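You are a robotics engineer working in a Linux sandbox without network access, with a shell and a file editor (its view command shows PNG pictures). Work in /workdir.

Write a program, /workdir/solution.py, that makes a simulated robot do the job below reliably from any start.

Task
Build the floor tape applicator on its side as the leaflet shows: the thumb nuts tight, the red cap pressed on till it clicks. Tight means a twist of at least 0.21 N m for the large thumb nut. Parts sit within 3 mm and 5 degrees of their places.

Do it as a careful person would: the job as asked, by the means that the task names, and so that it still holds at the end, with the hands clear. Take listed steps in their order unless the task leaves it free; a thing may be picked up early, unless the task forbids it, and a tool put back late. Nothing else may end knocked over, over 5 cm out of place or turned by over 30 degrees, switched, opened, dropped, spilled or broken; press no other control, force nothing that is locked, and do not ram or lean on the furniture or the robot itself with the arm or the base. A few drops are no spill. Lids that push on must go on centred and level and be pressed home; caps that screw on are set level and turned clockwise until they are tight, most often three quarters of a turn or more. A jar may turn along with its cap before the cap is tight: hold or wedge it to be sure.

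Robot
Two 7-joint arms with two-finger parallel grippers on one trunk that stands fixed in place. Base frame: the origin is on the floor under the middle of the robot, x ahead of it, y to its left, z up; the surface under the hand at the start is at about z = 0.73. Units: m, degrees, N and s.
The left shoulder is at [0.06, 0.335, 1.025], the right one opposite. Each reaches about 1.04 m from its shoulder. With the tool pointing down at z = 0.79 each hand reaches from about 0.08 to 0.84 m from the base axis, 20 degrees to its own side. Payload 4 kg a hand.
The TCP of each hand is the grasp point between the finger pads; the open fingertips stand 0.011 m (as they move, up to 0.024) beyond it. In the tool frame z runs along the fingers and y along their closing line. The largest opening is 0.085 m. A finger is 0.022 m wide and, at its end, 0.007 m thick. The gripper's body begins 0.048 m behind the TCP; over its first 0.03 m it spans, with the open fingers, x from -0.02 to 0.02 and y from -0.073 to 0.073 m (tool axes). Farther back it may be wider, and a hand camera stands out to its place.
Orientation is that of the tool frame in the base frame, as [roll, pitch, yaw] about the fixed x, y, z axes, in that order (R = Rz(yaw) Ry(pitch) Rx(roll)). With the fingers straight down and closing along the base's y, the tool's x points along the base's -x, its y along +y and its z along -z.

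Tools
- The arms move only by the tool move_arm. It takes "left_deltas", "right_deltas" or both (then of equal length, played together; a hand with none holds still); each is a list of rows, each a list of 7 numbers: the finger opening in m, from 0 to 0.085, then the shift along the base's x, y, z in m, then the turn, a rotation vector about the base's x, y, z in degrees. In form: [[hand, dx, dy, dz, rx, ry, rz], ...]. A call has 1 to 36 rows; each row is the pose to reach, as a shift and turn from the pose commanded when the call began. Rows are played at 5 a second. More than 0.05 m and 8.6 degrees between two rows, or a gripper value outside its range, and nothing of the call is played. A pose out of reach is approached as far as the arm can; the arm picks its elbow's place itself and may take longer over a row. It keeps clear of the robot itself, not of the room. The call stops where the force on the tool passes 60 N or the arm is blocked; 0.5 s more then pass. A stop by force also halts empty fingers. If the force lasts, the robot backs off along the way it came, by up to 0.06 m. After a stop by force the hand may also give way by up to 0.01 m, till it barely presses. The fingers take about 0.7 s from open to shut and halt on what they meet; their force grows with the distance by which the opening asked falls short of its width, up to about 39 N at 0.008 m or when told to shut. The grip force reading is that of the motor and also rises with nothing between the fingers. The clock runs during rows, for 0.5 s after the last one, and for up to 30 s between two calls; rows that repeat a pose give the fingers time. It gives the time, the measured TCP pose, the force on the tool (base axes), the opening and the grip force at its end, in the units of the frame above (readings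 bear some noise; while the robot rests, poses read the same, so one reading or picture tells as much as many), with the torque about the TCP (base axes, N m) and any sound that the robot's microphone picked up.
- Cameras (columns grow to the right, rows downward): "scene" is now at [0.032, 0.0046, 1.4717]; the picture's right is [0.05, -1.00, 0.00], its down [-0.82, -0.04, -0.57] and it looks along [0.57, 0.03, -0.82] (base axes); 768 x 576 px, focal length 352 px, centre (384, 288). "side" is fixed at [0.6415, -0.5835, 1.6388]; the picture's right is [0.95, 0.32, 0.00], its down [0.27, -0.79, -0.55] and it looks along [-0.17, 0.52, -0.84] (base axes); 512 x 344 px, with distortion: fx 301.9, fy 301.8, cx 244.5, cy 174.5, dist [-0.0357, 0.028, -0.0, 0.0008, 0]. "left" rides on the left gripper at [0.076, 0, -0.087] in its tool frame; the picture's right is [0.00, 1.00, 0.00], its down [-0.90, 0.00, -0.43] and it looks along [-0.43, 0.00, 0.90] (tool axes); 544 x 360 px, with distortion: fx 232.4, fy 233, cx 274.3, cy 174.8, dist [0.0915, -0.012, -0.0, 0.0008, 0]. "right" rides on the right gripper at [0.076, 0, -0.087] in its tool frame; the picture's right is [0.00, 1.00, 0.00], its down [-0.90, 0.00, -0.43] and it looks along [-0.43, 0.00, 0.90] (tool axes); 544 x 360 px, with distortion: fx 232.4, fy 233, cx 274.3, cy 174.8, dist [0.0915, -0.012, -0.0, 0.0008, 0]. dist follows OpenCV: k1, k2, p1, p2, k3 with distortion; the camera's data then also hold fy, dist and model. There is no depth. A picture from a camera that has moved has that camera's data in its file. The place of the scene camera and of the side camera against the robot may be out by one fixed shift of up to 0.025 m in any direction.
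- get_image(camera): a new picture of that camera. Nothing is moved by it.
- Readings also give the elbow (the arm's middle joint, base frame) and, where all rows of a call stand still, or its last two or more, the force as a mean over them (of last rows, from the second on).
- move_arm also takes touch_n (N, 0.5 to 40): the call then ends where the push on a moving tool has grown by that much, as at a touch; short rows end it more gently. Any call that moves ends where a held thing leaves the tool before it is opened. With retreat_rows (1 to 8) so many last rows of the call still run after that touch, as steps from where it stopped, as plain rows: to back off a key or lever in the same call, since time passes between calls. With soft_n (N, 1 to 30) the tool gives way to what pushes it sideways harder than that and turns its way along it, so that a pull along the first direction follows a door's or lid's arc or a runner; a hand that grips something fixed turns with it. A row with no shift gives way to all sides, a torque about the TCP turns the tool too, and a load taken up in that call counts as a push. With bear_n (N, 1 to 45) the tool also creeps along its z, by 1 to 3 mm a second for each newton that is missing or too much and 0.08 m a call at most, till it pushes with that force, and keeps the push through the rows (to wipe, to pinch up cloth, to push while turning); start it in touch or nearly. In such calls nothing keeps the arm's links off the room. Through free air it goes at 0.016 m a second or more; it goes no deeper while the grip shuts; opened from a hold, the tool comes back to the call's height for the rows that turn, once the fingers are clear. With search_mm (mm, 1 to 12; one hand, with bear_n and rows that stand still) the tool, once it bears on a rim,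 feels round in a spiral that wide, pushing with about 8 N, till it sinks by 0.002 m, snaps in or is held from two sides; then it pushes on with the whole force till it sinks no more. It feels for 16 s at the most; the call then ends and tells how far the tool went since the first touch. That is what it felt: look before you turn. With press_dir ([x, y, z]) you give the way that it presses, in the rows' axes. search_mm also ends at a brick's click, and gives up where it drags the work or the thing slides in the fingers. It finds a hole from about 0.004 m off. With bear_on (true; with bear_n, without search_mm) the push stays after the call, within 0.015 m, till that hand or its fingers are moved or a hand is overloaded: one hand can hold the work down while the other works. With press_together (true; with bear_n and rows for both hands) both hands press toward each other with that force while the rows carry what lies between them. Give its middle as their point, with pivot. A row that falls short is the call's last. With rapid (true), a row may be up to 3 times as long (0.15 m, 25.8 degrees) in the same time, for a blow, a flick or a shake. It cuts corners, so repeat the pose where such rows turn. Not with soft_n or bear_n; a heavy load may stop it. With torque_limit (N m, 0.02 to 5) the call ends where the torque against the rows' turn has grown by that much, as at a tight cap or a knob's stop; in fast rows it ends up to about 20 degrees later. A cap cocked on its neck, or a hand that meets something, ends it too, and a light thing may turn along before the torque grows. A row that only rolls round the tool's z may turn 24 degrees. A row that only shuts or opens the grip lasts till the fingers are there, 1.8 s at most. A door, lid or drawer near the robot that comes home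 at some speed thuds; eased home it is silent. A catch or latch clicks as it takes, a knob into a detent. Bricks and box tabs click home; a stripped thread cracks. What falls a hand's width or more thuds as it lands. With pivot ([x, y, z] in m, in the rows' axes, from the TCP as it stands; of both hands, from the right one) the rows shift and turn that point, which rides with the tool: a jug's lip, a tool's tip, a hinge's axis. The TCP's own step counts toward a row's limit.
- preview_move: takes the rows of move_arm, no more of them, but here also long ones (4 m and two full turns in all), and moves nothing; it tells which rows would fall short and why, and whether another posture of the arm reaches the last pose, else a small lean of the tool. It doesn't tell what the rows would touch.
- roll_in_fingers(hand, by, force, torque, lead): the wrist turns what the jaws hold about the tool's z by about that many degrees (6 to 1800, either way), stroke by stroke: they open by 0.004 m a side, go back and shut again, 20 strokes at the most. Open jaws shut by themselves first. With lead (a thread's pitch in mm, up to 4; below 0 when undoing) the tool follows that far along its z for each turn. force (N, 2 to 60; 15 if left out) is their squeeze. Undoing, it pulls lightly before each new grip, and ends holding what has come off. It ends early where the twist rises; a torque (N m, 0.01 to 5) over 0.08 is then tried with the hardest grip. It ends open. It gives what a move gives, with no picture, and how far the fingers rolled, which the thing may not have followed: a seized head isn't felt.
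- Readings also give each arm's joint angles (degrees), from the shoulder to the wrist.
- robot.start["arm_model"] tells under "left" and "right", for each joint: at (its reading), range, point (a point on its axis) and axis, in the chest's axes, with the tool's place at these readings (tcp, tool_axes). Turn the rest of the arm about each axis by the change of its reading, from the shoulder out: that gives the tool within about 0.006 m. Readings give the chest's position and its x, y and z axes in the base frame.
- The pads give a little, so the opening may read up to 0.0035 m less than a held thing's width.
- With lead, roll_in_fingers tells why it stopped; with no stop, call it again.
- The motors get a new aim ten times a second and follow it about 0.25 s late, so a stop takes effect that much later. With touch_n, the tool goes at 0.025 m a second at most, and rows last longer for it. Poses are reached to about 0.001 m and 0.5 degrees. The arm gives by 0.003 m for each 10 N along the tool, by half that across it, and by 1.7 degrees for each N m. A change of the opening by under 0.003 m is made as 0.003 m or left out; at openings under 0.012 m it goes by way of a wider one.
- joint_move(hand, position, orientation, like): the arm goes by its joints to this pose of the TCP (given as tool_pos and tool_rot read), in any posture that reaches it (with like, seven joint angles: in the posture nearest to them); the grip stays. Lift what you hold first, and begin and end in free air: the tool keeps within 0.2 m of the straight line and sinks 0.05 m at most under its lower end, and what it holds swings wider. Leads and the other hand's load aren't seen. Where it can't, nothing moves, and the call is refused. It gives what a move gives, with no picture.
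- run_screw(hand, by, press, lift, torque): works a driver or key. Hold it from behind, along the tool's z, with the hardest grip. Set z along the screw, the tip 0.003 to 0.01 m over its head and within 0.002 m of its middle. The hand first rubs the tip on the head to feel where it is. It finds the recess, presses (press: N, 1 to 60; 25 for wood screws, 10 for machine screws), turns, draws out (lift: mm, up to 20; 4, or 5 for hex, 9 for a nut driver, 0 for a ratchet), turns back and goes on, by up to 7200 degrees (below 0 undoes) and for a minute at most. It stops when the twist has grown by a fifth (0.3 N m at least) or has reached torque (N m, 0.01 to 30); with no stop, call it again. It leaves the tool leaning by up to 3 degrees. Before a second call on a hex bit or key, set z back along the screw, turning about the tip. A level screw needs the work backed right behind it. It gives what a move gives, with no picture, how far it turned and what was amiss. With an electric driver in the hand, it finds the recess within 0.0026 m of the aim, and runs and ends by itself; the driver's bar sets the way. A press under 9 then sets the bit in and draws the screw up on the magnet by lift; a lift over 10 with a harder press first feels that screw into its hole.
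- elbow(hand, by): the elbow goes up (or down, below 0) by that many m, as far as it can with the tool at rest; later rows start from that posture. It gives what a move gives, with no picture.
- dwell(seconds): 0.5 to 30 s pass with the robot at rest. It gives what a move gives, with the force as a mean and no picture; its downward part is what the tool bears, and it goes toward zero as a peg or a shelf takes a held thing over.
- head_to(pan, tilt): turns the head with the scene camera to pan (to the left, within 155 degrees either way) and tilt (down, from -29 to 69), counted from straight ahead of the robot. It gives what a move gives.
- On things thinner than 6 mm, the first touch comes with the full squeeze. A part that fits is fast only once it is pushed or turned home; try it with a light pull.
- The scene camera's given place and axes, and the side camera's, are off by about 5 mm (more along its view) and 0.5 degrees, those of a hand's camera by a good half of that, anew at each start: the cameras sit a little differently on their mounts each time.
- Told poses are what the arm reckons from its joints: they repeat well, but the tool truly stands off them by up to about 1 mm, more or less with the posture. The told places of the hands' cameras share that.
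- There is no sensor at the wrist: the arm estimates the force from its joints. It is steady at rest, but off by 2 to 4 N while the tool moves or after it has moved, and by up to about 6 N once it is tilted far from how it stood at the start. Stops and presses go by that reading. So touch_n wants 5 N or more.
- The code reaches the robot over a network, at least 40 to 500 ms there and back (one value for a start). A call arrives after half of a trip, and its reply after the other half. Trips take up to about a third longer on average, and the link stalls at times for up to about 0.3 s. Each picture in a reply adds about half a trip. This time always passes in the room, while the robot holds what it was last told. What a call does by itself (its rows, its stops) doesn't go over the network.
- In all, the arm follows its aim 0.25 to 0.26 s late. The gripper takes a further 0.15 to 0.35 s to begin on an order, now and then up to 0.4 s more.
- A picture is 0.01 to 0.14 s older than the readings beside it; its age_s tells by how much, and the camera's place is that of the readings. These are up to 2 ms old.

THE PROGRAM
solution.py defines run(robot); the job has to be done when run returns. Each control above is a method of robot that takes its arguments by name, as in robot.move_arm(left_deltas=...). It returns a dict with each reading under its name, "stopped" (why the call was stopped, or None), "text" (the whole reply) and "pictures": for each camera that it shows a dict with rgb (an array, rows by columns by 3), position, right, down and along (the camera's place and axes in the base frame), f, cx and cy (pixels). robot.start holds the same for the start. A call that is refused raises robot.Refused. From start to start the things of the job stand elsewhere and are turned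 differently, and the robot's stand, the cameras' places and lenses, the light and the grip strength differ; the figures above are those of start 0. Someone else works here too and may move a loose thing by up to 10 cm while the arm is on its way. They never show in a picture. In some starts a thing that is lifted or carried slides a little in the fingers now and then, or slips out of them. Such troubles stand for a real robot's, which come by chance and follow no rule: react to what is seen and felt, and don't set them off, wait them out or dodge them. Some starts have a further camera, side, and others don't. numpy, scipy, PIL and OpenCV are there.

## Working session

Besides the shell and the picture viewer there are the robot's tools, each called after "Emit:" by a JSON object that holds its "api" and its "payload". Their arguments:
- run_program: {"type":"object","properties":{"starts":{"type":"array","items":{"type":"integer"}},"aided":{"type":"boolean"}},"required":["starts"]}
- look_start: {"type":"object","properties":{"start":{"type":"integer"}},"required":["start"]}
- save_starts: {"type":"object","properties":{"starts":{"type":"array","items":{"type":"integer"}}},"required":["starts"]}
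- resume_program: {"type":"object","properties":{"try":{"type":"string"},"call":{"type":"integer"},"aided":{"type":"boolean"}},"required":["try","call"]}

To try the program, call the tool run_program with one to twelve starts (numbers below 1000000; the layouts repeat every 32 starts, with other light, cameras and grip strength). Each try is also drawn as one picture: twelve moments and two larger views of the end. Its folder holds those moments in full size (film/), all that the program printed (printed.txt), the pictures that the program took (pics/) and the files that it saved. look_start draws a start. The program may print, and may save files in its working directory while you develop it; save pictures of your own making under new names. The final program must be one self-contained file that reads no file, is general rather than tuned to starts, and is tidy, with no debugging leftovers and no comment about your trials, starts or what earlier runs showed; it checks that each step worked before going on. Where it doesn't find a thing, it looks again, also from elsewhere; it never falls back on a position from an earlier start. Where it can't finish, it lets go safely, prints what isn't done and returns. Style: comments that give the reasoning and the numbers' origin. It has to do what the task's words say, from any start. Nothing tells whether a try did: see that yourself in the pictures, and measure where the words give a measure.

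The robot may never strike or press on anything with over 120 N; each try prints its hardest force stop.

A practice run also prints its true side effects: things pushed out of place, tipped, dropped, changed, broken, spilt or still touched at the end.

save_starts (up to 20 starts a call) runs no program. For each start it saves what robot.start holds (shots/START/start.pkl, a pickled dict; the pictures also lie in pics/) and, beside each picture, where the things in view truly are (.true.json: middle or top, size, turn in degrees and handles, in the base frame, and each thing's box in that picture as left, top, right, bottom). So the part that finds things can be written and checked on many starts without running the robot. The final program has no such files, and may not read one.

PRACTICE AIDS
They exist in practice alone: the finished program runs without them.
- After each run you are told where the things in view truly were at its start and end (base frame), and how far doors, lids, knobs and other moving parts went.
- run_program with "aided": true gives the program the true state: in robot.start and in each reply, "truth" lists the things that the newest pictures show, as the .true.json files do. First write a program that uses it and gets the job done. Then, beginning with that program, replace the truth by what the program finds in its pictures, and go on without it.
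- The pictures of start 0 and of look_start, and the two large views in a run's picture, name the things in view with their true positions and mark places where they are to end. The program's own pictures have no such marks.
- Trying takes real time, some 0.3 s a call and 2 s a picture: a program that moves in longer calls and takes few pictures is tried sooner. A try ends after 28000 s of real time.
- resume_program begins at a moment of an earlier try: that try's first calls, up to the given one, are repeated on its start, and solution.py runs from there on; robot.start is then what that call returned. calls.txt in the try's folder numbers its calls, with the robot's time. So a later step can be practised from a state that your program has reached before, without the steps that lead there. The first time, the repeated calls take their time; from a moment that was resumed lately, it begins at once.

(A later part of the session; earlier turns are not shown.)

View /workdir/v/a.png

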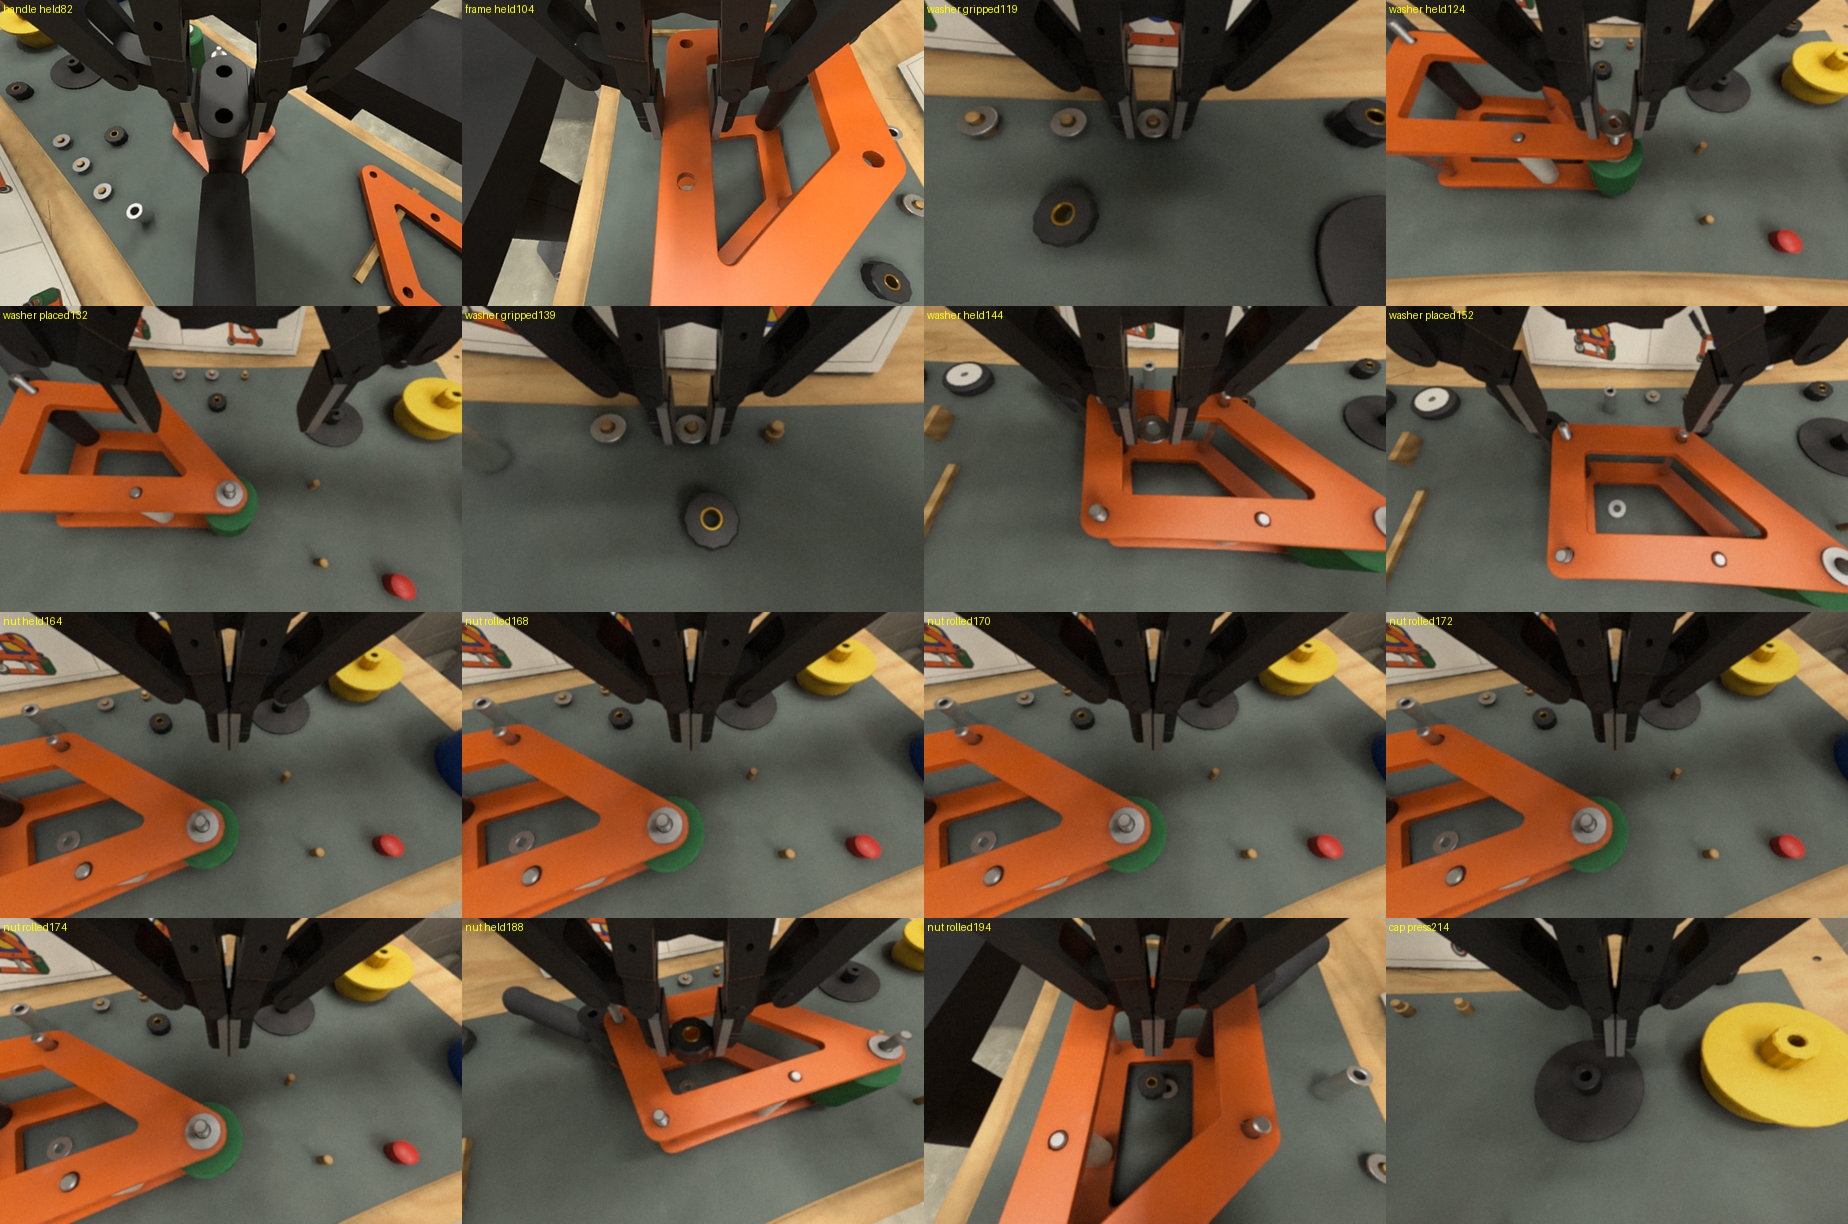

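```bash
cd /workdir && ls && cat core1.py
```

```text
ba0.py
core1.py
exp1.py
exp2.py
lg.sh
lib0.py
log.txt
meas.py
mont.py
pics
runs
shots
solution.py
start0
t1.py
t2.py
t3.py
t4.py
t5.py
t6.py
tr.py
v
vis0.py
import numpy as np, cv2, pickle, time
from scipy import ndimage
from scipy.optimize import least_squares
from scipy.spatial.transform import Rotation as Rot
np.set_printoptions(precision=2,suppress=True,linewidth=200)
MM=1e-3
UP=np.array([0,0,1.])
DOWN = np.diag([-1.0, 1.0, -1.0])
def turn(v): return Rot.from_rotvec(v, degrees=True).as_matrix()
def rotvec(R): return Rot.from_matrix(R).as_rotvec(degrees=True)
def Rz(a): return turn([0,0,a])
LOG=open('log.txt','w')
def log(*a): print(*a,file=LOG,flush=True)
def tip(g): return 0.011+np.sqrt(0.05715**2-(g/2-0.0055)**2)-0.0436
class View:
    def __init__(s, pic, mount=np.zeros(6)):
        s.rgb = pic['rgb']; s.pic=pic
        s.R0 = Rot.from_matrix(np.column_stack([pic['right'], pic['down'], pic['along']])).as_matrix()
        s.p0 = np.array(pic['position'], float)
        s.f = np.array([pic['f'], pic.get('fy', pic['f'])]); s.c = np.array([pic['cx'], pic['cy']],float)
        s.dist = np.array(pic.get('dist', np.zeros(5)), float)
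        s.mount(mount)
    def mount(s, m):
        s.p = s.p0 + s.R0 @ m[:3]; s.R = s.R0 @ Rot.from_rotvec(m[3:6]).as_matrix()
    def project(s, P):
        q = (np.asarray(P) - s.p) @ s.R
        z = np.maximum(q[..., 2], 1e-3)
        x, y = q[..., 0] / z, q[..., 1] / z
        k1, k2, p1, p2, k3 = s.dist
        r2 = np.minimum(x * x + y * y, 3.0)
        k = 1 + r2 * (k1 + r2 * (k2 + r2 * k3))
        return np.stack([x * k + 2 * p1 * x * y + p2 * (r2 + 2 * x * x), y * k + p1 * (r2 + 2 * y * y) + 2 * p2 * x * y], -1) * s.f + s.c
    def ray(s, uv):
        K = np.array([[s.f[0], 0, s.c[0]], [0, s.f[1], s.c[1]], [0, 0, 1]])
        xy = cv2.undistortPointsIter(np.asarray(uv, float).reshape(-1, 1, 2), K, s.dist, None, None, (3, 30, 1e-9))[:, 0]
        d = np.column_stack([xy, np.ones(len(xy))]) @ s.R.T
        return d / np.linalg.norm(d, axis=1)[:, None]
    def ortho(s, c, z, half, res, img=None):
        a = np.arange(-half[0], half[0], res); b = np.arange(-half[1], half[1], res)
        X, Y = np.meshgrid(c[0] - a, c[1] - b, indexing='ij')
        uv = s.project(np.stack([X, Y, np.full_like(X, z)], -1)).astype(np.float32)
        return cv2.remap(s.rgb if img is None else img, uv[..., 0], uv[..., 1], cv2.INTER_CUBIC)
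def orange(rgb):
    f=rgb.astype(np.float32); return (f[...,0]-0.5*f[...,1]-0.5*f[...,2])
def outline(g):
    """g: dict geometry -> pts(N,2), normals(N,2)"""
    pts=[];nrm=[]
    C=[np.array([0,0.]),np.array([g[0],0]),g[1:3],g[3:5]]; r=g[5]
    W=g[6:14].reshape(4,2)
    for i in range(4):
        a,b=C[i],C[(i+1)%4]; t=(b-a)/np.linalg.norm(b-a); n=np.array([t[1],-t[0]])
        s=np.linspace(0.2 if i==3 else 0.03,0.8 if i==2 else 0.97,30)
        pts.append(a+np.outer(s,b-a)+r*n); nrm.append(np.tile(n,(30,1)))
        if i!=2:
            c=C[(i+2)%4]; t2=(c-b)/np.linalg.norm(c-b); n2=np.array([t2[1],-t2[0]])
            a0=np.arctan2(n[1],n[0]); a1=a0+(np.arctan2(n2[1],n2[0])-a0)%(2*np.pi)
            an=np.linspace(a0,a1,8); N=np.column_stack([np.cos(an),np.sin(an)]); pts.append(b+r*N); nrm.append(N)
        a,b=W[i],W[(i+1)%4]; t=(b-a)/np.linalg.norm(b-a); n=-np.array([t[1],-t[0]])
        s=np.linspace(0.15,0.85,20); pts.append(a+np.outer(s,b-a)); nrm.append(np.tile(n,(20,1)))
    L=g[14:16]; an=np.radians(np.linspace(50,220,12)); N=np.column_stack([np.cos(an),np.sin(an)]); pts.append(L+g[16]*N); nrm.append(N)
    return np.vstack(pts),np.vstack(nrm)
g0=np.array([0.18,0.0925,0.097,-0.012,0.1,0.014, 0.014,0.015,0.146,0.015,0.086,0.083,0.005,0.085,-0.035,0.122,0.014])
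def world(pose,g):
    p,n=outline(g); c,s=np.cos(pose[3]),np.sin(pose[3]); M=np.array([[c,-s],[s,c]])
    P=np.column_stack([p@M.T+pose[:2],np.full(len(p),pose[2])]); N=np.column_stack([n@M.T,np.zeros(len(p))]); return P,N
def measure(v,P,N,rng):
    uv=v.project(P); T=np.cross(N,[0,0,1.]); t=v.project(P+1e-4*T)-uv; t/=np.linalg.norm(t,axis=1)[:,None]
    n=np.column_stack([t[:,1],-t[:,0]]); n*=np.sign(((v.project(P+1e-4*N)-uv)*n).sum(1))[:,None]
    k=np.arange(-rng-3,rng+3.01,0.25); q=(uv[:,None]+k[None,:,None]*n[:,None]).astype(np.float32)
    pr=cv2.remap(v.o,q[...,0],q[...,1],cv2.INTER_CUBIC)
    gr=-ndimage.gaussian_filter1d(pr,3,axis=1,order=1)*4; gr[:,:12]=0; gr[:,-12:]=0
    j=gr.argmax(1).clip(1,len(k)-2); i=np.arange(len(j)); a,b,c=gr[i,j-1],gr[i,j],gr[i,j+1]
    off=k[j]+0.25*0.5*(a-c)/np.minimum(a-2*b+c,-1e-6)
    ok=(b>15)&(((v.p-P)*N).sum(1)<0)&(uv>6).all(1)&(uv<[538,354]).all(1)&(abs(off)<rng-0.3)
    return uv+off[:,None]*n,n,ok
def circ(c,r,n=32):
    a=np.arange(n)*2*np.pi/n; N=np.column_stack([np.cos(a),np.sin(a),0*a]); return np.array(c)+r*N,N
def edges(v,P,N,rng):
    uv=v.project(P); T=np.cross(N,[0,0,1.]); t=v.project(P+1e-4*T)-uv; t/=np.linalg.norm(t,axis=1)[:,None]
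    n=np.column_stack([t[:,1],-t[:,0]]); n*=np.sign(((v.project(P+1e-4*N)-uv)*n).sum(1))[:,None]
    k=np.arange(-rng-3,rng+3.01,0.25); q=(uv[:,None]+k[None,:,None]*n[:,None]).astype(np.float32)
    pr=cv2.remap(v.rgb.astype(np.float32),q[...,0],q[...,1],cv2.INTER_CUBIC)
    gr=np.linalg.norm(ndimage.gaussian_filter1d(pr,2,axis=1,order=1),axis=2)*4; gr[:,:12]=0; gr[:,-12:]=0
    j=gr.argmax(1).clip(1,len(k)-2); i=np.arange(len(j)); a,b,c=gr[i,j-1],gr[i,j],gr[i,j+1]
    off=k[j]+0.25*0.5*(a-c)/np.minimum(a-2*b+c,-1e-6)
    ok=(b>6)&(uv>6).all(1)&(uv<[538,354]).all(1)&(abs(off)<rng-0.3)
    return uv+off[:,None]*n,n,ok
def fitc(V,c,r,rngs=(4,3,2,1.5),fixz=False):
    x=np.r_[c,r]
    for rng in rngs:
        M=[edges(v,*circ(x[:3],x[3]),rng) for v in V]
        f=lambda x:np.concatenate([((v.project(circ(x[:3],x[3])[0])-e)*n).sum(1)[ok] for v,(e,n,ok) in zip(V,M)]+[[(x[2]-c[2])*(1e5 if fixz else 0)]])
        o=least_squares(f,x,loss='cauchy',f_scale=0.3,x_scale=1e-3); x=o.x
    return x,np.median(abs(o.fun))
G=np.array([179.3,92.3,96.5,-12.35,99.1,14.55,12.35,14,147.3,14.2,86,82.6,3.65,84.65,-35.7,121.4,14.15])*MM
STUD=dict(A=(0,0,100),G=(105,-2.3,85),P=(180,-4,100),S=(95,95,94),H=(-10,100,100),L=(-32.6,122.6,19))
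class Arm:
    def __init__(s,bot,h):
        s.b=bot; s.h=h; s.sign=1 if h=='left' else -1; s.g=0.085; s.yaw=0.; s.mount=np.zeros(6); s.sync()
    def read(s,k): return np.array(s.b.last[s.h+'_'+k])
    def sync(s):
        s.p=s.read('tool_pos'); s.setR(Rot.from_euler('xyz',s.read('tool_rot'),degrees=True).as_matrix())
    def setR(s,R):
        s.R=R; z=-R[:,2]; ax=np.cross(UP,z); n=np.linalg.norm(ax)
        s.lean=ax/max(n,1e-9)*np.degrees(np.arctan2(n,z[2]))
        M=turn(-s.lean)@R@DOWN; y=np.degrees(np.arctan2(M[1,0],M[0,0])); s.yaw+=(y-s.yaw+180)%360-180
    def play(s,poses,**k):
        rows=[[float(g),*map(float,p-s.p),*map(float,rotvec(R@s.R.T))] for g,p,R in poses]
        r=s.b.call('move_arm',**{s.h+'_deltas':rows},**k)
        s.g=poses[-1][0]
        if r['stopped'] or 'bear_n' in k or 'soft_n' in k: s.sync()
        else: s.p=poses[-1][1]; s.setR(poses[-1][2])
        log(f"[{s.b.n}] t{r['time']} {s.h} p",s.read('tool_pos')*1e3,'err',(s.read('tool_pos')-poses[-1][1])*1e3,'F',s.read('wrist_force'),'T',s.read('wrist_torque'),'gap',s.read('finger_gap'),s.read('grip_force'),'E',s.read('elbow')[1:],'j7',s.read('joint angles')[6],k or '',(r['stopped'] or '')[10:90])
        extra=[l for l in r['text'].split('\n') if not l.startswith(('left','right','time','chest','head','stopped','hardest','stops so'))]
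        if extra: log('     >>',extra)
        return r
    def go(s,p=None,yaw=None,lean=None,g=None,step=0.04,ease=True,hold=0,**k):
        p0,y0,l0=s.p,s.yaw,s.lean
        p=p0 if p is None else np.array(p,float); yaw=y0 if yaw is None else yaw; lean=l0 if lean is None else np.array(lean,float); g=s.g if g is None else g
        n=max(np.linalg.norm(p-p0)/step,(abs(yaw-y0)+np.linalg.norm(lean-l0))/8)
        n=int(np.ceil(n*(1.5 if ease else 1)+1e-6)); t=np.arange(1,n+1)/n
        if ease: t=t*t*(3-2*t)
        poses=[(g,p0+a*(p-p0),turn(l0+a*(lean-l0))@Rz(y0+a*(yaw-y0))@DOWN) for a in t]; poses+=poses[-1:]*hold
        m=36 if abs(yaw-y0)<150 else 18
        for i in range(0,len(poses),m):
            r=s.play(poses[i:i+m],**k)
            if r['stopped']: break
        return r
    def grip(s,g): return s.play([(g,s.p,s.R)]*2)
    def look(s,tag=''):
        r=s.b.call('get_image',camera=s.h); v=View(r['pictures'][s.h],s.mount)
        s.b.shots.append(dict(tag=tag,hand=s.h,pic=v.pic,pos=s.p.copy(),rot=s.R.copy(),gap=s.read('finger_gap'),truth=r.get('truth'),arm=s,n=s.b.n)); return v
class Bot:
    def __init__(s,robot):
        s.r=robot; s.last=dict(robot.start); s.n=0; s.shots=[]; s.L=Arm(s,'left'); s.R=Arm(s,'right')
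    def call(s,name,**k):
        r=getattr(s.r,name)(**k); s.n+=1; s.last={**s.last,**r}; return r
    def truth(s,name): return [t for t in s.last['truth'] if t['name']==name]
    def save(s):
        for d in s.shots:
            if 'arm' in d: d['mount']=d.pop('arm').mount
        pickle.dump(s.shots,open('shots.pkl','wb'))
def calibrate(a,A0):
    c=np.r_[A0+[0.05,-0.07],0]; V=[]
    for yaw,z,lean in ((0,.9,0),(90,.9,0),(180,.9,0),(90,.98,0),(0,.92,25),(0,.92,-20)):
        a.go(c+[0,0,z],a.sign*yaw,[0,lean,0]); V.append(a.look('cal')); V[-1].o=orange(V[-1].rgb)
    x=np.r_[A0,0.752,np.radians(-91.3),np.zeros(6)]
    for rng in (12,8,5,3,2,2):
        for v in V: v.mount(x[4:])
        M=[measure(v,*world(x[:4],G),rng) for v in V]
        def res(x):
            P,N=world(x[:4],G); r=[]
            for v,(e,n,ok) in zip(V,M):
                v.mount(x[4:]); r.append(((v.project(P)-e)*n).sum(1)[ok])
            return np.concatenate(r)
        o=least_squares(res,x,loss='soft_l1',f_scale=0.4,x_scale=1e-3); x=o.x
    a.mount=x[4:]; a.rig=x[:4]; log('CAL',a.h,x[:3]*1e3,np.degrees(x[3]),x[4:7]*1e3,np.degrees(x[7:]),np.median(abs(o.fun)))
def stud(a,k):
    u,v,z=np.array(STUD[k])*MM; return a.rig[:3]+Rz(np.degrees(a.rig[3])+1.273)@np.array([u-0.35*MM,v-0.3*MM,z])
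def fitxyz(V,c,circles,rngs=(5,3,2,1.5),fixz=False):
    x=np.array(c,float)
    def pts(x):
        L=[circ(x+[0,0,z*MM],r*MM) for r,z in circles]; return np.vstack([l[0] for l in L]),np.vstack([l[1] for l in L])
    for rng in rngs:
        M=[edges(v,*pts(x),rng) for v in V]
        f=lambda x:np.concatenate([((v.project(pts(x)[0])-e)*n).sum(1)[ok] for v,(e,n,ok) in zip(V,M)]+[[(x[2]-c[2])*(1e4 if fixz else 0)]])
        o=least_squares(f,x,loss='soft_l1',f_scale=0.3,x_scale=1e-3); x=o.x
    return x
```

```bash
cd /workdir && cat exp2.py && cat lg.sh && ls runs runs/008_start13
```

```text
PT=dict(disc=('spool disc',20,21,6,[(4.5,20),(45,4)]),guide=('guide roller',74,22,48,[(4.5,74),(11,74)]),wheel=('applicator wheel',16,58,2,[(4.5,16),(21,16)]),
 spacer=('axle spacer',42,18,20,[(4.5,42),(8.6,42)]),hub=('spool hub',49,22,36,[(4.5,49),(45,34)]),press=('pressure roller',74,50,40,[(4.5,74),(12,74)]),
 washer=('steel washer',2,22,-3,[(11,2)]),nut=('large thumb nut',14,29,3,[(4.4,14)]),tape=('blue court tape roll',50,18,39,[(38,50),(40.5,50)]),cap=('spool cap',17,20,6,[(9.5,16)]))
SAFE=0.90
def up(a,z=SAFE): a.go([a.p[0],a.p[1],z])
def text(b,r): log('     >>',[l for l in r['text'].split('\n') if not l.startswith(('left','chest','head','right_elb','right_joint'))])
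def local(a,v):
    v.o=orange(v.rgb); P,N=world(a.rig,G); d=np.zeros(3)
    for rng in (3,2,1.5):
        e,n,ok=measure(v,P+d,N,rng); f=lambda d:np.r_[((v.project(P+d)-e)*n).sum(1)[ok],d*[500,500,2000]]
        o=least_squares(f,d,loss='cauchy',f_scale=0.3,x_scale=1e-3); d=o.x
    log('local',d*1e3,ok.sum()); return d
def pick(b,a,k,c,yaw=0):
    name,H,w,tz,cs=PT[k]; c=np.array(c,float); c[2]+=a.rig[2]-0.752; g=min(0.085,w*MM+0.016)
    o=Rz(yaw)@[1,0,0]
    a.go(np.r_[(c+0.05*o)[:2],max(a.p[2],SAFE)],yaw,[0,0,0],g=0.085)
    a.go(np.r_[(c+0.05*o)[:2],max(0.84,c[2]+H*MM+0.04)]); V=[a.look(k+' see')]
    c=fitxyz(V,c,cs,(8,5,3,2,1.5),fixz=True); log('found',k,c*1e3)
    off=Rz(yaw)@np.array([0,0.047*a.sign,0]) if k=='tape' else np.zeros(3)
    a.go(c+off+[0,0,H*MM+0.035],g=g); a.go(c+off+[0,0,tz*MM+tip(w*MM)],step=0.012,touch_n=10)
    a.grip(0.0); v=a.look(k+' gripped'); c2=fitxyz([v],c,cs,(3,2,1.5),fixz=True); log('gripped',(c2-c)*1e3); a.rel=c-a.p; a.bias=(c2-c)*[1,0,0]
    a.go(a.p+[0,0,0.03],step=0.01); up(a,0.865+max(0,-a.rel[2])+0.01)
def put(b,a,k,st,zb,yaw=0,release=True):
    name,H,w,tz,cs=PT[k]; S=stud(a,st); rel=Rz(yaw-a.yaw)@a.rel; zb+=a.rig[2]-0.752
    a.go(np.r_[S[:2]-rel[:2],a.p[2]],yaw); a.go(S+[0,0,0.006]-rel)
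    v=a.look(k+' held'); c=fitxyz([v],a.p+rel,cs,(3,2,1.5),fixz=True); c2=fitxyz([v],a.p+rel,cs,(3,2,1.5)); log('held',k,'off',(c-a.p-rel)*1e3,(c2-a.p-rel)*1e3)
    rel[:2]=(c-a.p)[:2]; S=S+local(a,v)
    if k!='tape':
      a.go(S+[0,0,0.002]-rel)
      r=a.go(S-[0,0,0.008]-rel,step=0.001,ease=False,touch_n=6); log('depth',(S[2]-a.p[2]-rel[2])*1e3)
      if r['stopped']: a.look(k+' stuck')
      if not release: return S,rel
      if r['stopped']: a.play([(a.g,a.p,a.R)]*3,bear_n=8,search_mm=4)
    else: a.go(S-[0,0,0.08]-rel)
    z=max(zb+0.0005-rel[2],S[2]-0.044)
    if k=='tape': z-=0.003
    if k=='washer': z+=0.004
    log('drop',(z+rel[2]-zb)*1e3)
    a.go(np.r_[a.p[:2],z],step=0.004 if k!='tape' else 0.001,ease=False,touch_n=8 if k!='tape' else 5); a.look(k+' down')
    a.grip(min(0.085,w*MM+0.008)); up(a); a.go(a.p+[0.03,0,0],g=0.085); a.look(k+' placed'); log('TRUTH',[(t['centre'],t['tilt']) for t in b.truth(name)])
def holes(V,P,r=4.6,rngs=(8,5,3,2,1.5)):
    return np.array([fitxyz(V,p,[(r,0)],rngs,fixz=True) for p in P])
def rigid(A,B):
    a,b=A-A.mean(0),B-B.mean(0); t=np.degrees(np.arctan2(np.sum(a[:,0]*b[:,1]-a[:,1]*b[:,0]),np.sum(a[:,:2]*b[:,:2]))); return t,B.mean(0)-Rz(t)@A.mean(0)
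def handle(b,a,c):
    dz=a.rig[2]-0.752; P=np.array([[c[0],c[1]+0.071,0.814+dz],[c[0],c[1]+0.039,0.814+dz]])
    a.go([c[0],c[1]+0.01,0.9],90,[0,0,0],g=0.085); a.go([c[0],c[1]+0.0+0.09,0.86]); P=holes([a.look('handle see')],P,4.5); log('handle',P*1e3)
    d=P[0]-P[1]; yaw=np.degrees(np.arctan2(d[1],d[0])); g=P[1]+0.3*d
    a.go(g+[0,0,0.035],yaw,g=0.044); a.go(g+[0,0,tip(0.028)-0.024],step=0.012,touch_n=10); a.grip(0); a.look('handle gripped'); rel=(P-a.p)@a.R
    a.go(a.p+[0,0,0.03],step=0.01); up(a,0.95)
    S=np.array([stud(a,'H'),stud(a,'L')]); d=S[0]-S[1]; yaw=np.degrees(np.arctan2(d[1],d[0]))%360; R=Rz(yaw)@DOWN
    a.go(np.r_[(S[0]-R@rel[0])[:2],0.95],yaw); a.go(S[0]+[0,0,0.08]-R@rel[0]); v=a.look('handle held'); Q=holes([v],a.p+rel@a.R.T,4.5,(3,2,1.5)); log('held',(Q-a.p-rel@a.R.T)*1e3)
    S=S+local(a,v); off=a.p-Q[0]
    a.go(S[0]+[0,0,0.076]+off); r=a.go(S[0]+[0,0,0.066]+off,step=0.001,ease=False,touch_n=6)
    if r['stopped']: a.play([(a.g,a.p,a.R)]*3,bear_n=8,search_mm=4)
    a.go(np.r_[a.p[:2],S[1][2]+0.076+off[2]],step=0.005,ease=False,touch_n=10); a.go(np.r_[a.p[:2],a.rig[2]+0.073+off[2]],step=0.002,ease=False,touch_n=8); a.look('handle down')
    a.grip(0.04); up(a); a.look('handle placed'); log('TRUTH',b.truth('applicator handle'))
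def frame(b,a,c):
    dz=a.rig[2]-0.752; K='AGPSH'; S=np.array([stud(a,k) for k in K]); S[:,2]=0
    P=S-S[0]+[c[0]-0.048,c[1]+0.085,0.756+dz]
    a.go([c[0]+0.04,c[1],0.9],10,[0,0,0],g=0.085); Q=holes([a.look('frame see')],P,4.7,(5,3,2,1.5)); t,o=rigid(S,Q); P=S@Rz(t).T+o; log('frame',(Q-P)*1e3,t)
    g=0.5*(P[0]+P[1])+0.1*(P[1]-P[0]); yaw=90+t-1.27
    a.go(g+[0,0,0.09],yaw,g=0.044); a.go(g+[0,0,tip(0.028)-0.012],step=0.012,touch_n=10); a.grip(0); a.look('frame gripped'); rel=(P-a.p)@a.R
    a.go(a.p+[0,0,0.03],step=0.01); up(a,0.895); a.look('frame up'); log('TRUTH',b.truth('side frame'))
    S=np.array([stud(a,k) for k in K]); yaw=90-1.27; R=Rz(yaw)@DOWN
    a.go(np.r_[(S[0]-R@rel[0])[:2],0.895],yaw); a.go(S[0]+[0,0,0.016]-R@rel[0]); v=a.look('frame held')
    P=a.p+rel@a.R.T; use=[1,2,3]; Q=holes([v],P,4.7,(3,2,1.5)); log('held',(Q-P)*1e3); S=S+local(a,v)
    t,o=rigid(Q[use]*[1,1,0],S[use]*[1,1,0]); log('corr',t,(Rz(t)@a.p+o-a.p)*1e3)
    a.go(Rz(t)@a.p+o-[0,0,0.005],a.yaw+t); r=a.go(a.p-[0,0,0.03],step=0.001,ease=False,touch_n=7); log('frame z',(a.p[2]+0.012-tip(.028)-0.008-dz)*1e3); a.look('frame down')
    if a.p[2]+0.004-tip(.028)-dz>0.83: a.play([(a.g,a.p,a.R)]*3,bear_n=8,search_mm=4); a.look('frame down')
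    a.grip(0.04); up(a); a.look('frame placed'); log('TRUTH',b.truth('side frame'))
def nut(b,a,c,st,mode):
    pick(b,a,'nut',c,-20); S,rel=put(b,a,'nut',st,0.836,-20,False)
    if mode==1:
        for i in range(2):
            a.play([(a.g,a.p,Rz(-8*j)@a.R) for j in range(1,16)],bear_n=6); log('depth',(S[2]-a.p[2]-rel[2])*1e3)
    for i in range(4):
        r=b.call('roll_in_fingers',hand=a.h,by=1080,force=20,torque=0.26,lead=1.25); a.sync(); a.g=float(a.read('finger_gap')); text(b,r); log('depth',(S[2]-a.p[2]-rel[2])*1e3); a.look('nut rolled'); log('TRUTH',[(t['centre'],t['yaw']) for t in b.truth('large thumb nut')])
        if 'torque' in (r['stopped'] or '') or 'twist' in (r['stopped'] or '') or S[2]-a.p[2]-rel[2]>0.0165: break
    a.grip(0.045); up(a)
def run(robot):
    b=Bot(robot); L,R=b.L,b.R
    try:
        TT=lambda n:[np.r_[t['centre'][:2],t['foot_top_z'][0]] for t in robot.start['truth'] if t['name']==n]
        T=lambda k,i=0:TT(PT[k][0])[i]
        F=TT('side frame')[0]; A0=F[:2]+[-0.0075,-0.245]
        park=lambda a:(up(a,0.95),a.go([0.33,a.sign*0.37,1.0],a.sign*90,[0,0,0]))
        park(L); calibrate(R,A0)
        if abs(F[1]-0.245)>0.01:
            pick(b,R,'disc',T('disc')); put(b,R,'disc','S',0.752)
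            pick(b,R,'tape',T('tape'),-20); put(b,R,'tape','S',0.756)
            pick(b,R,'hub',T('hub'),-20); put(b,R,'hub','S',0.776)
            return
        pick(b,R,'guide',T('guide'),-20); put(b,R,'guide','G',0.752)
        pick(b,R,'press',T('press'),-20); put(b,R,'press','P',0.752); park(R)
        calibrate(L,A0); handle(b,L,TT('applicator handle')[0]); frame(b,L,F); park(L)
        mode=int(F[0]>0.42)
        for i,st in enumerate('PA'): pick(b,R,'washer',T('washer',2-i)); put(b,R,'washer',st,0.834)
        for i,st in enumerate('PA'): nut(b,R,T('nut',1-i),st,(mode+i)%2)
        v=View(robot.start['pictures']['scene']); R.go([F[0]+0.25,F[1]-0.7,0.88],-20); v=R.look('cap find'); f=v.rgb.astype(float)
        m=(f[...,0]>2.0*f[...,1])&(f[...,0]>2*f[...,2])&(f[...,0]>70); lab,n=ndimage.label(m); k=1+np.argmax(ndimage.sum(m,lab,range(1,n+1))); d=v.ray(np.array(ndimage.center_of_mass(lab==k))[::-1])[0]
        c=v.p+d*(0.753-v.p[2])/d[2]; c[2]=0.74; log('cap',c)
        pick(b,R,'cap',c,-20); S,rel=put(b,R,'cap','S',0.834,-20,False)
        for f in (15,30,45):
            r=R.play([(R.g,R.p,R.R)]*10,bear_n=f); log('depth',(S[2]-R.p[2]-rel[2])*1e3); R.look('cap press')
            if 'click' in r['text']: break
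        R.grip(0.04); up(R); R.look('cap placed'); park(R)
    finally: b.save()
grep -v -E "^\[.*j7 [-0-9.]+  $" $1/log.txt | sed -E 's/ T \[[^]]*\]//; s/ +/ /g; s/\(right hand\)|\(left hand\)//; s/the force on the tool changed by as much as was asked.*/TOUCH/' | cut -c1-${2:-200}
runs:
002_start0
003_start0
004_start0
005_start0
005_start1
006_start0
006_start1
007_start9
008_start13
008_start2
008_start4

runs/008_start13:
calls.txt
film
film.png
log.txt
pics
printed.txt
shots.pkl
solution.py
```

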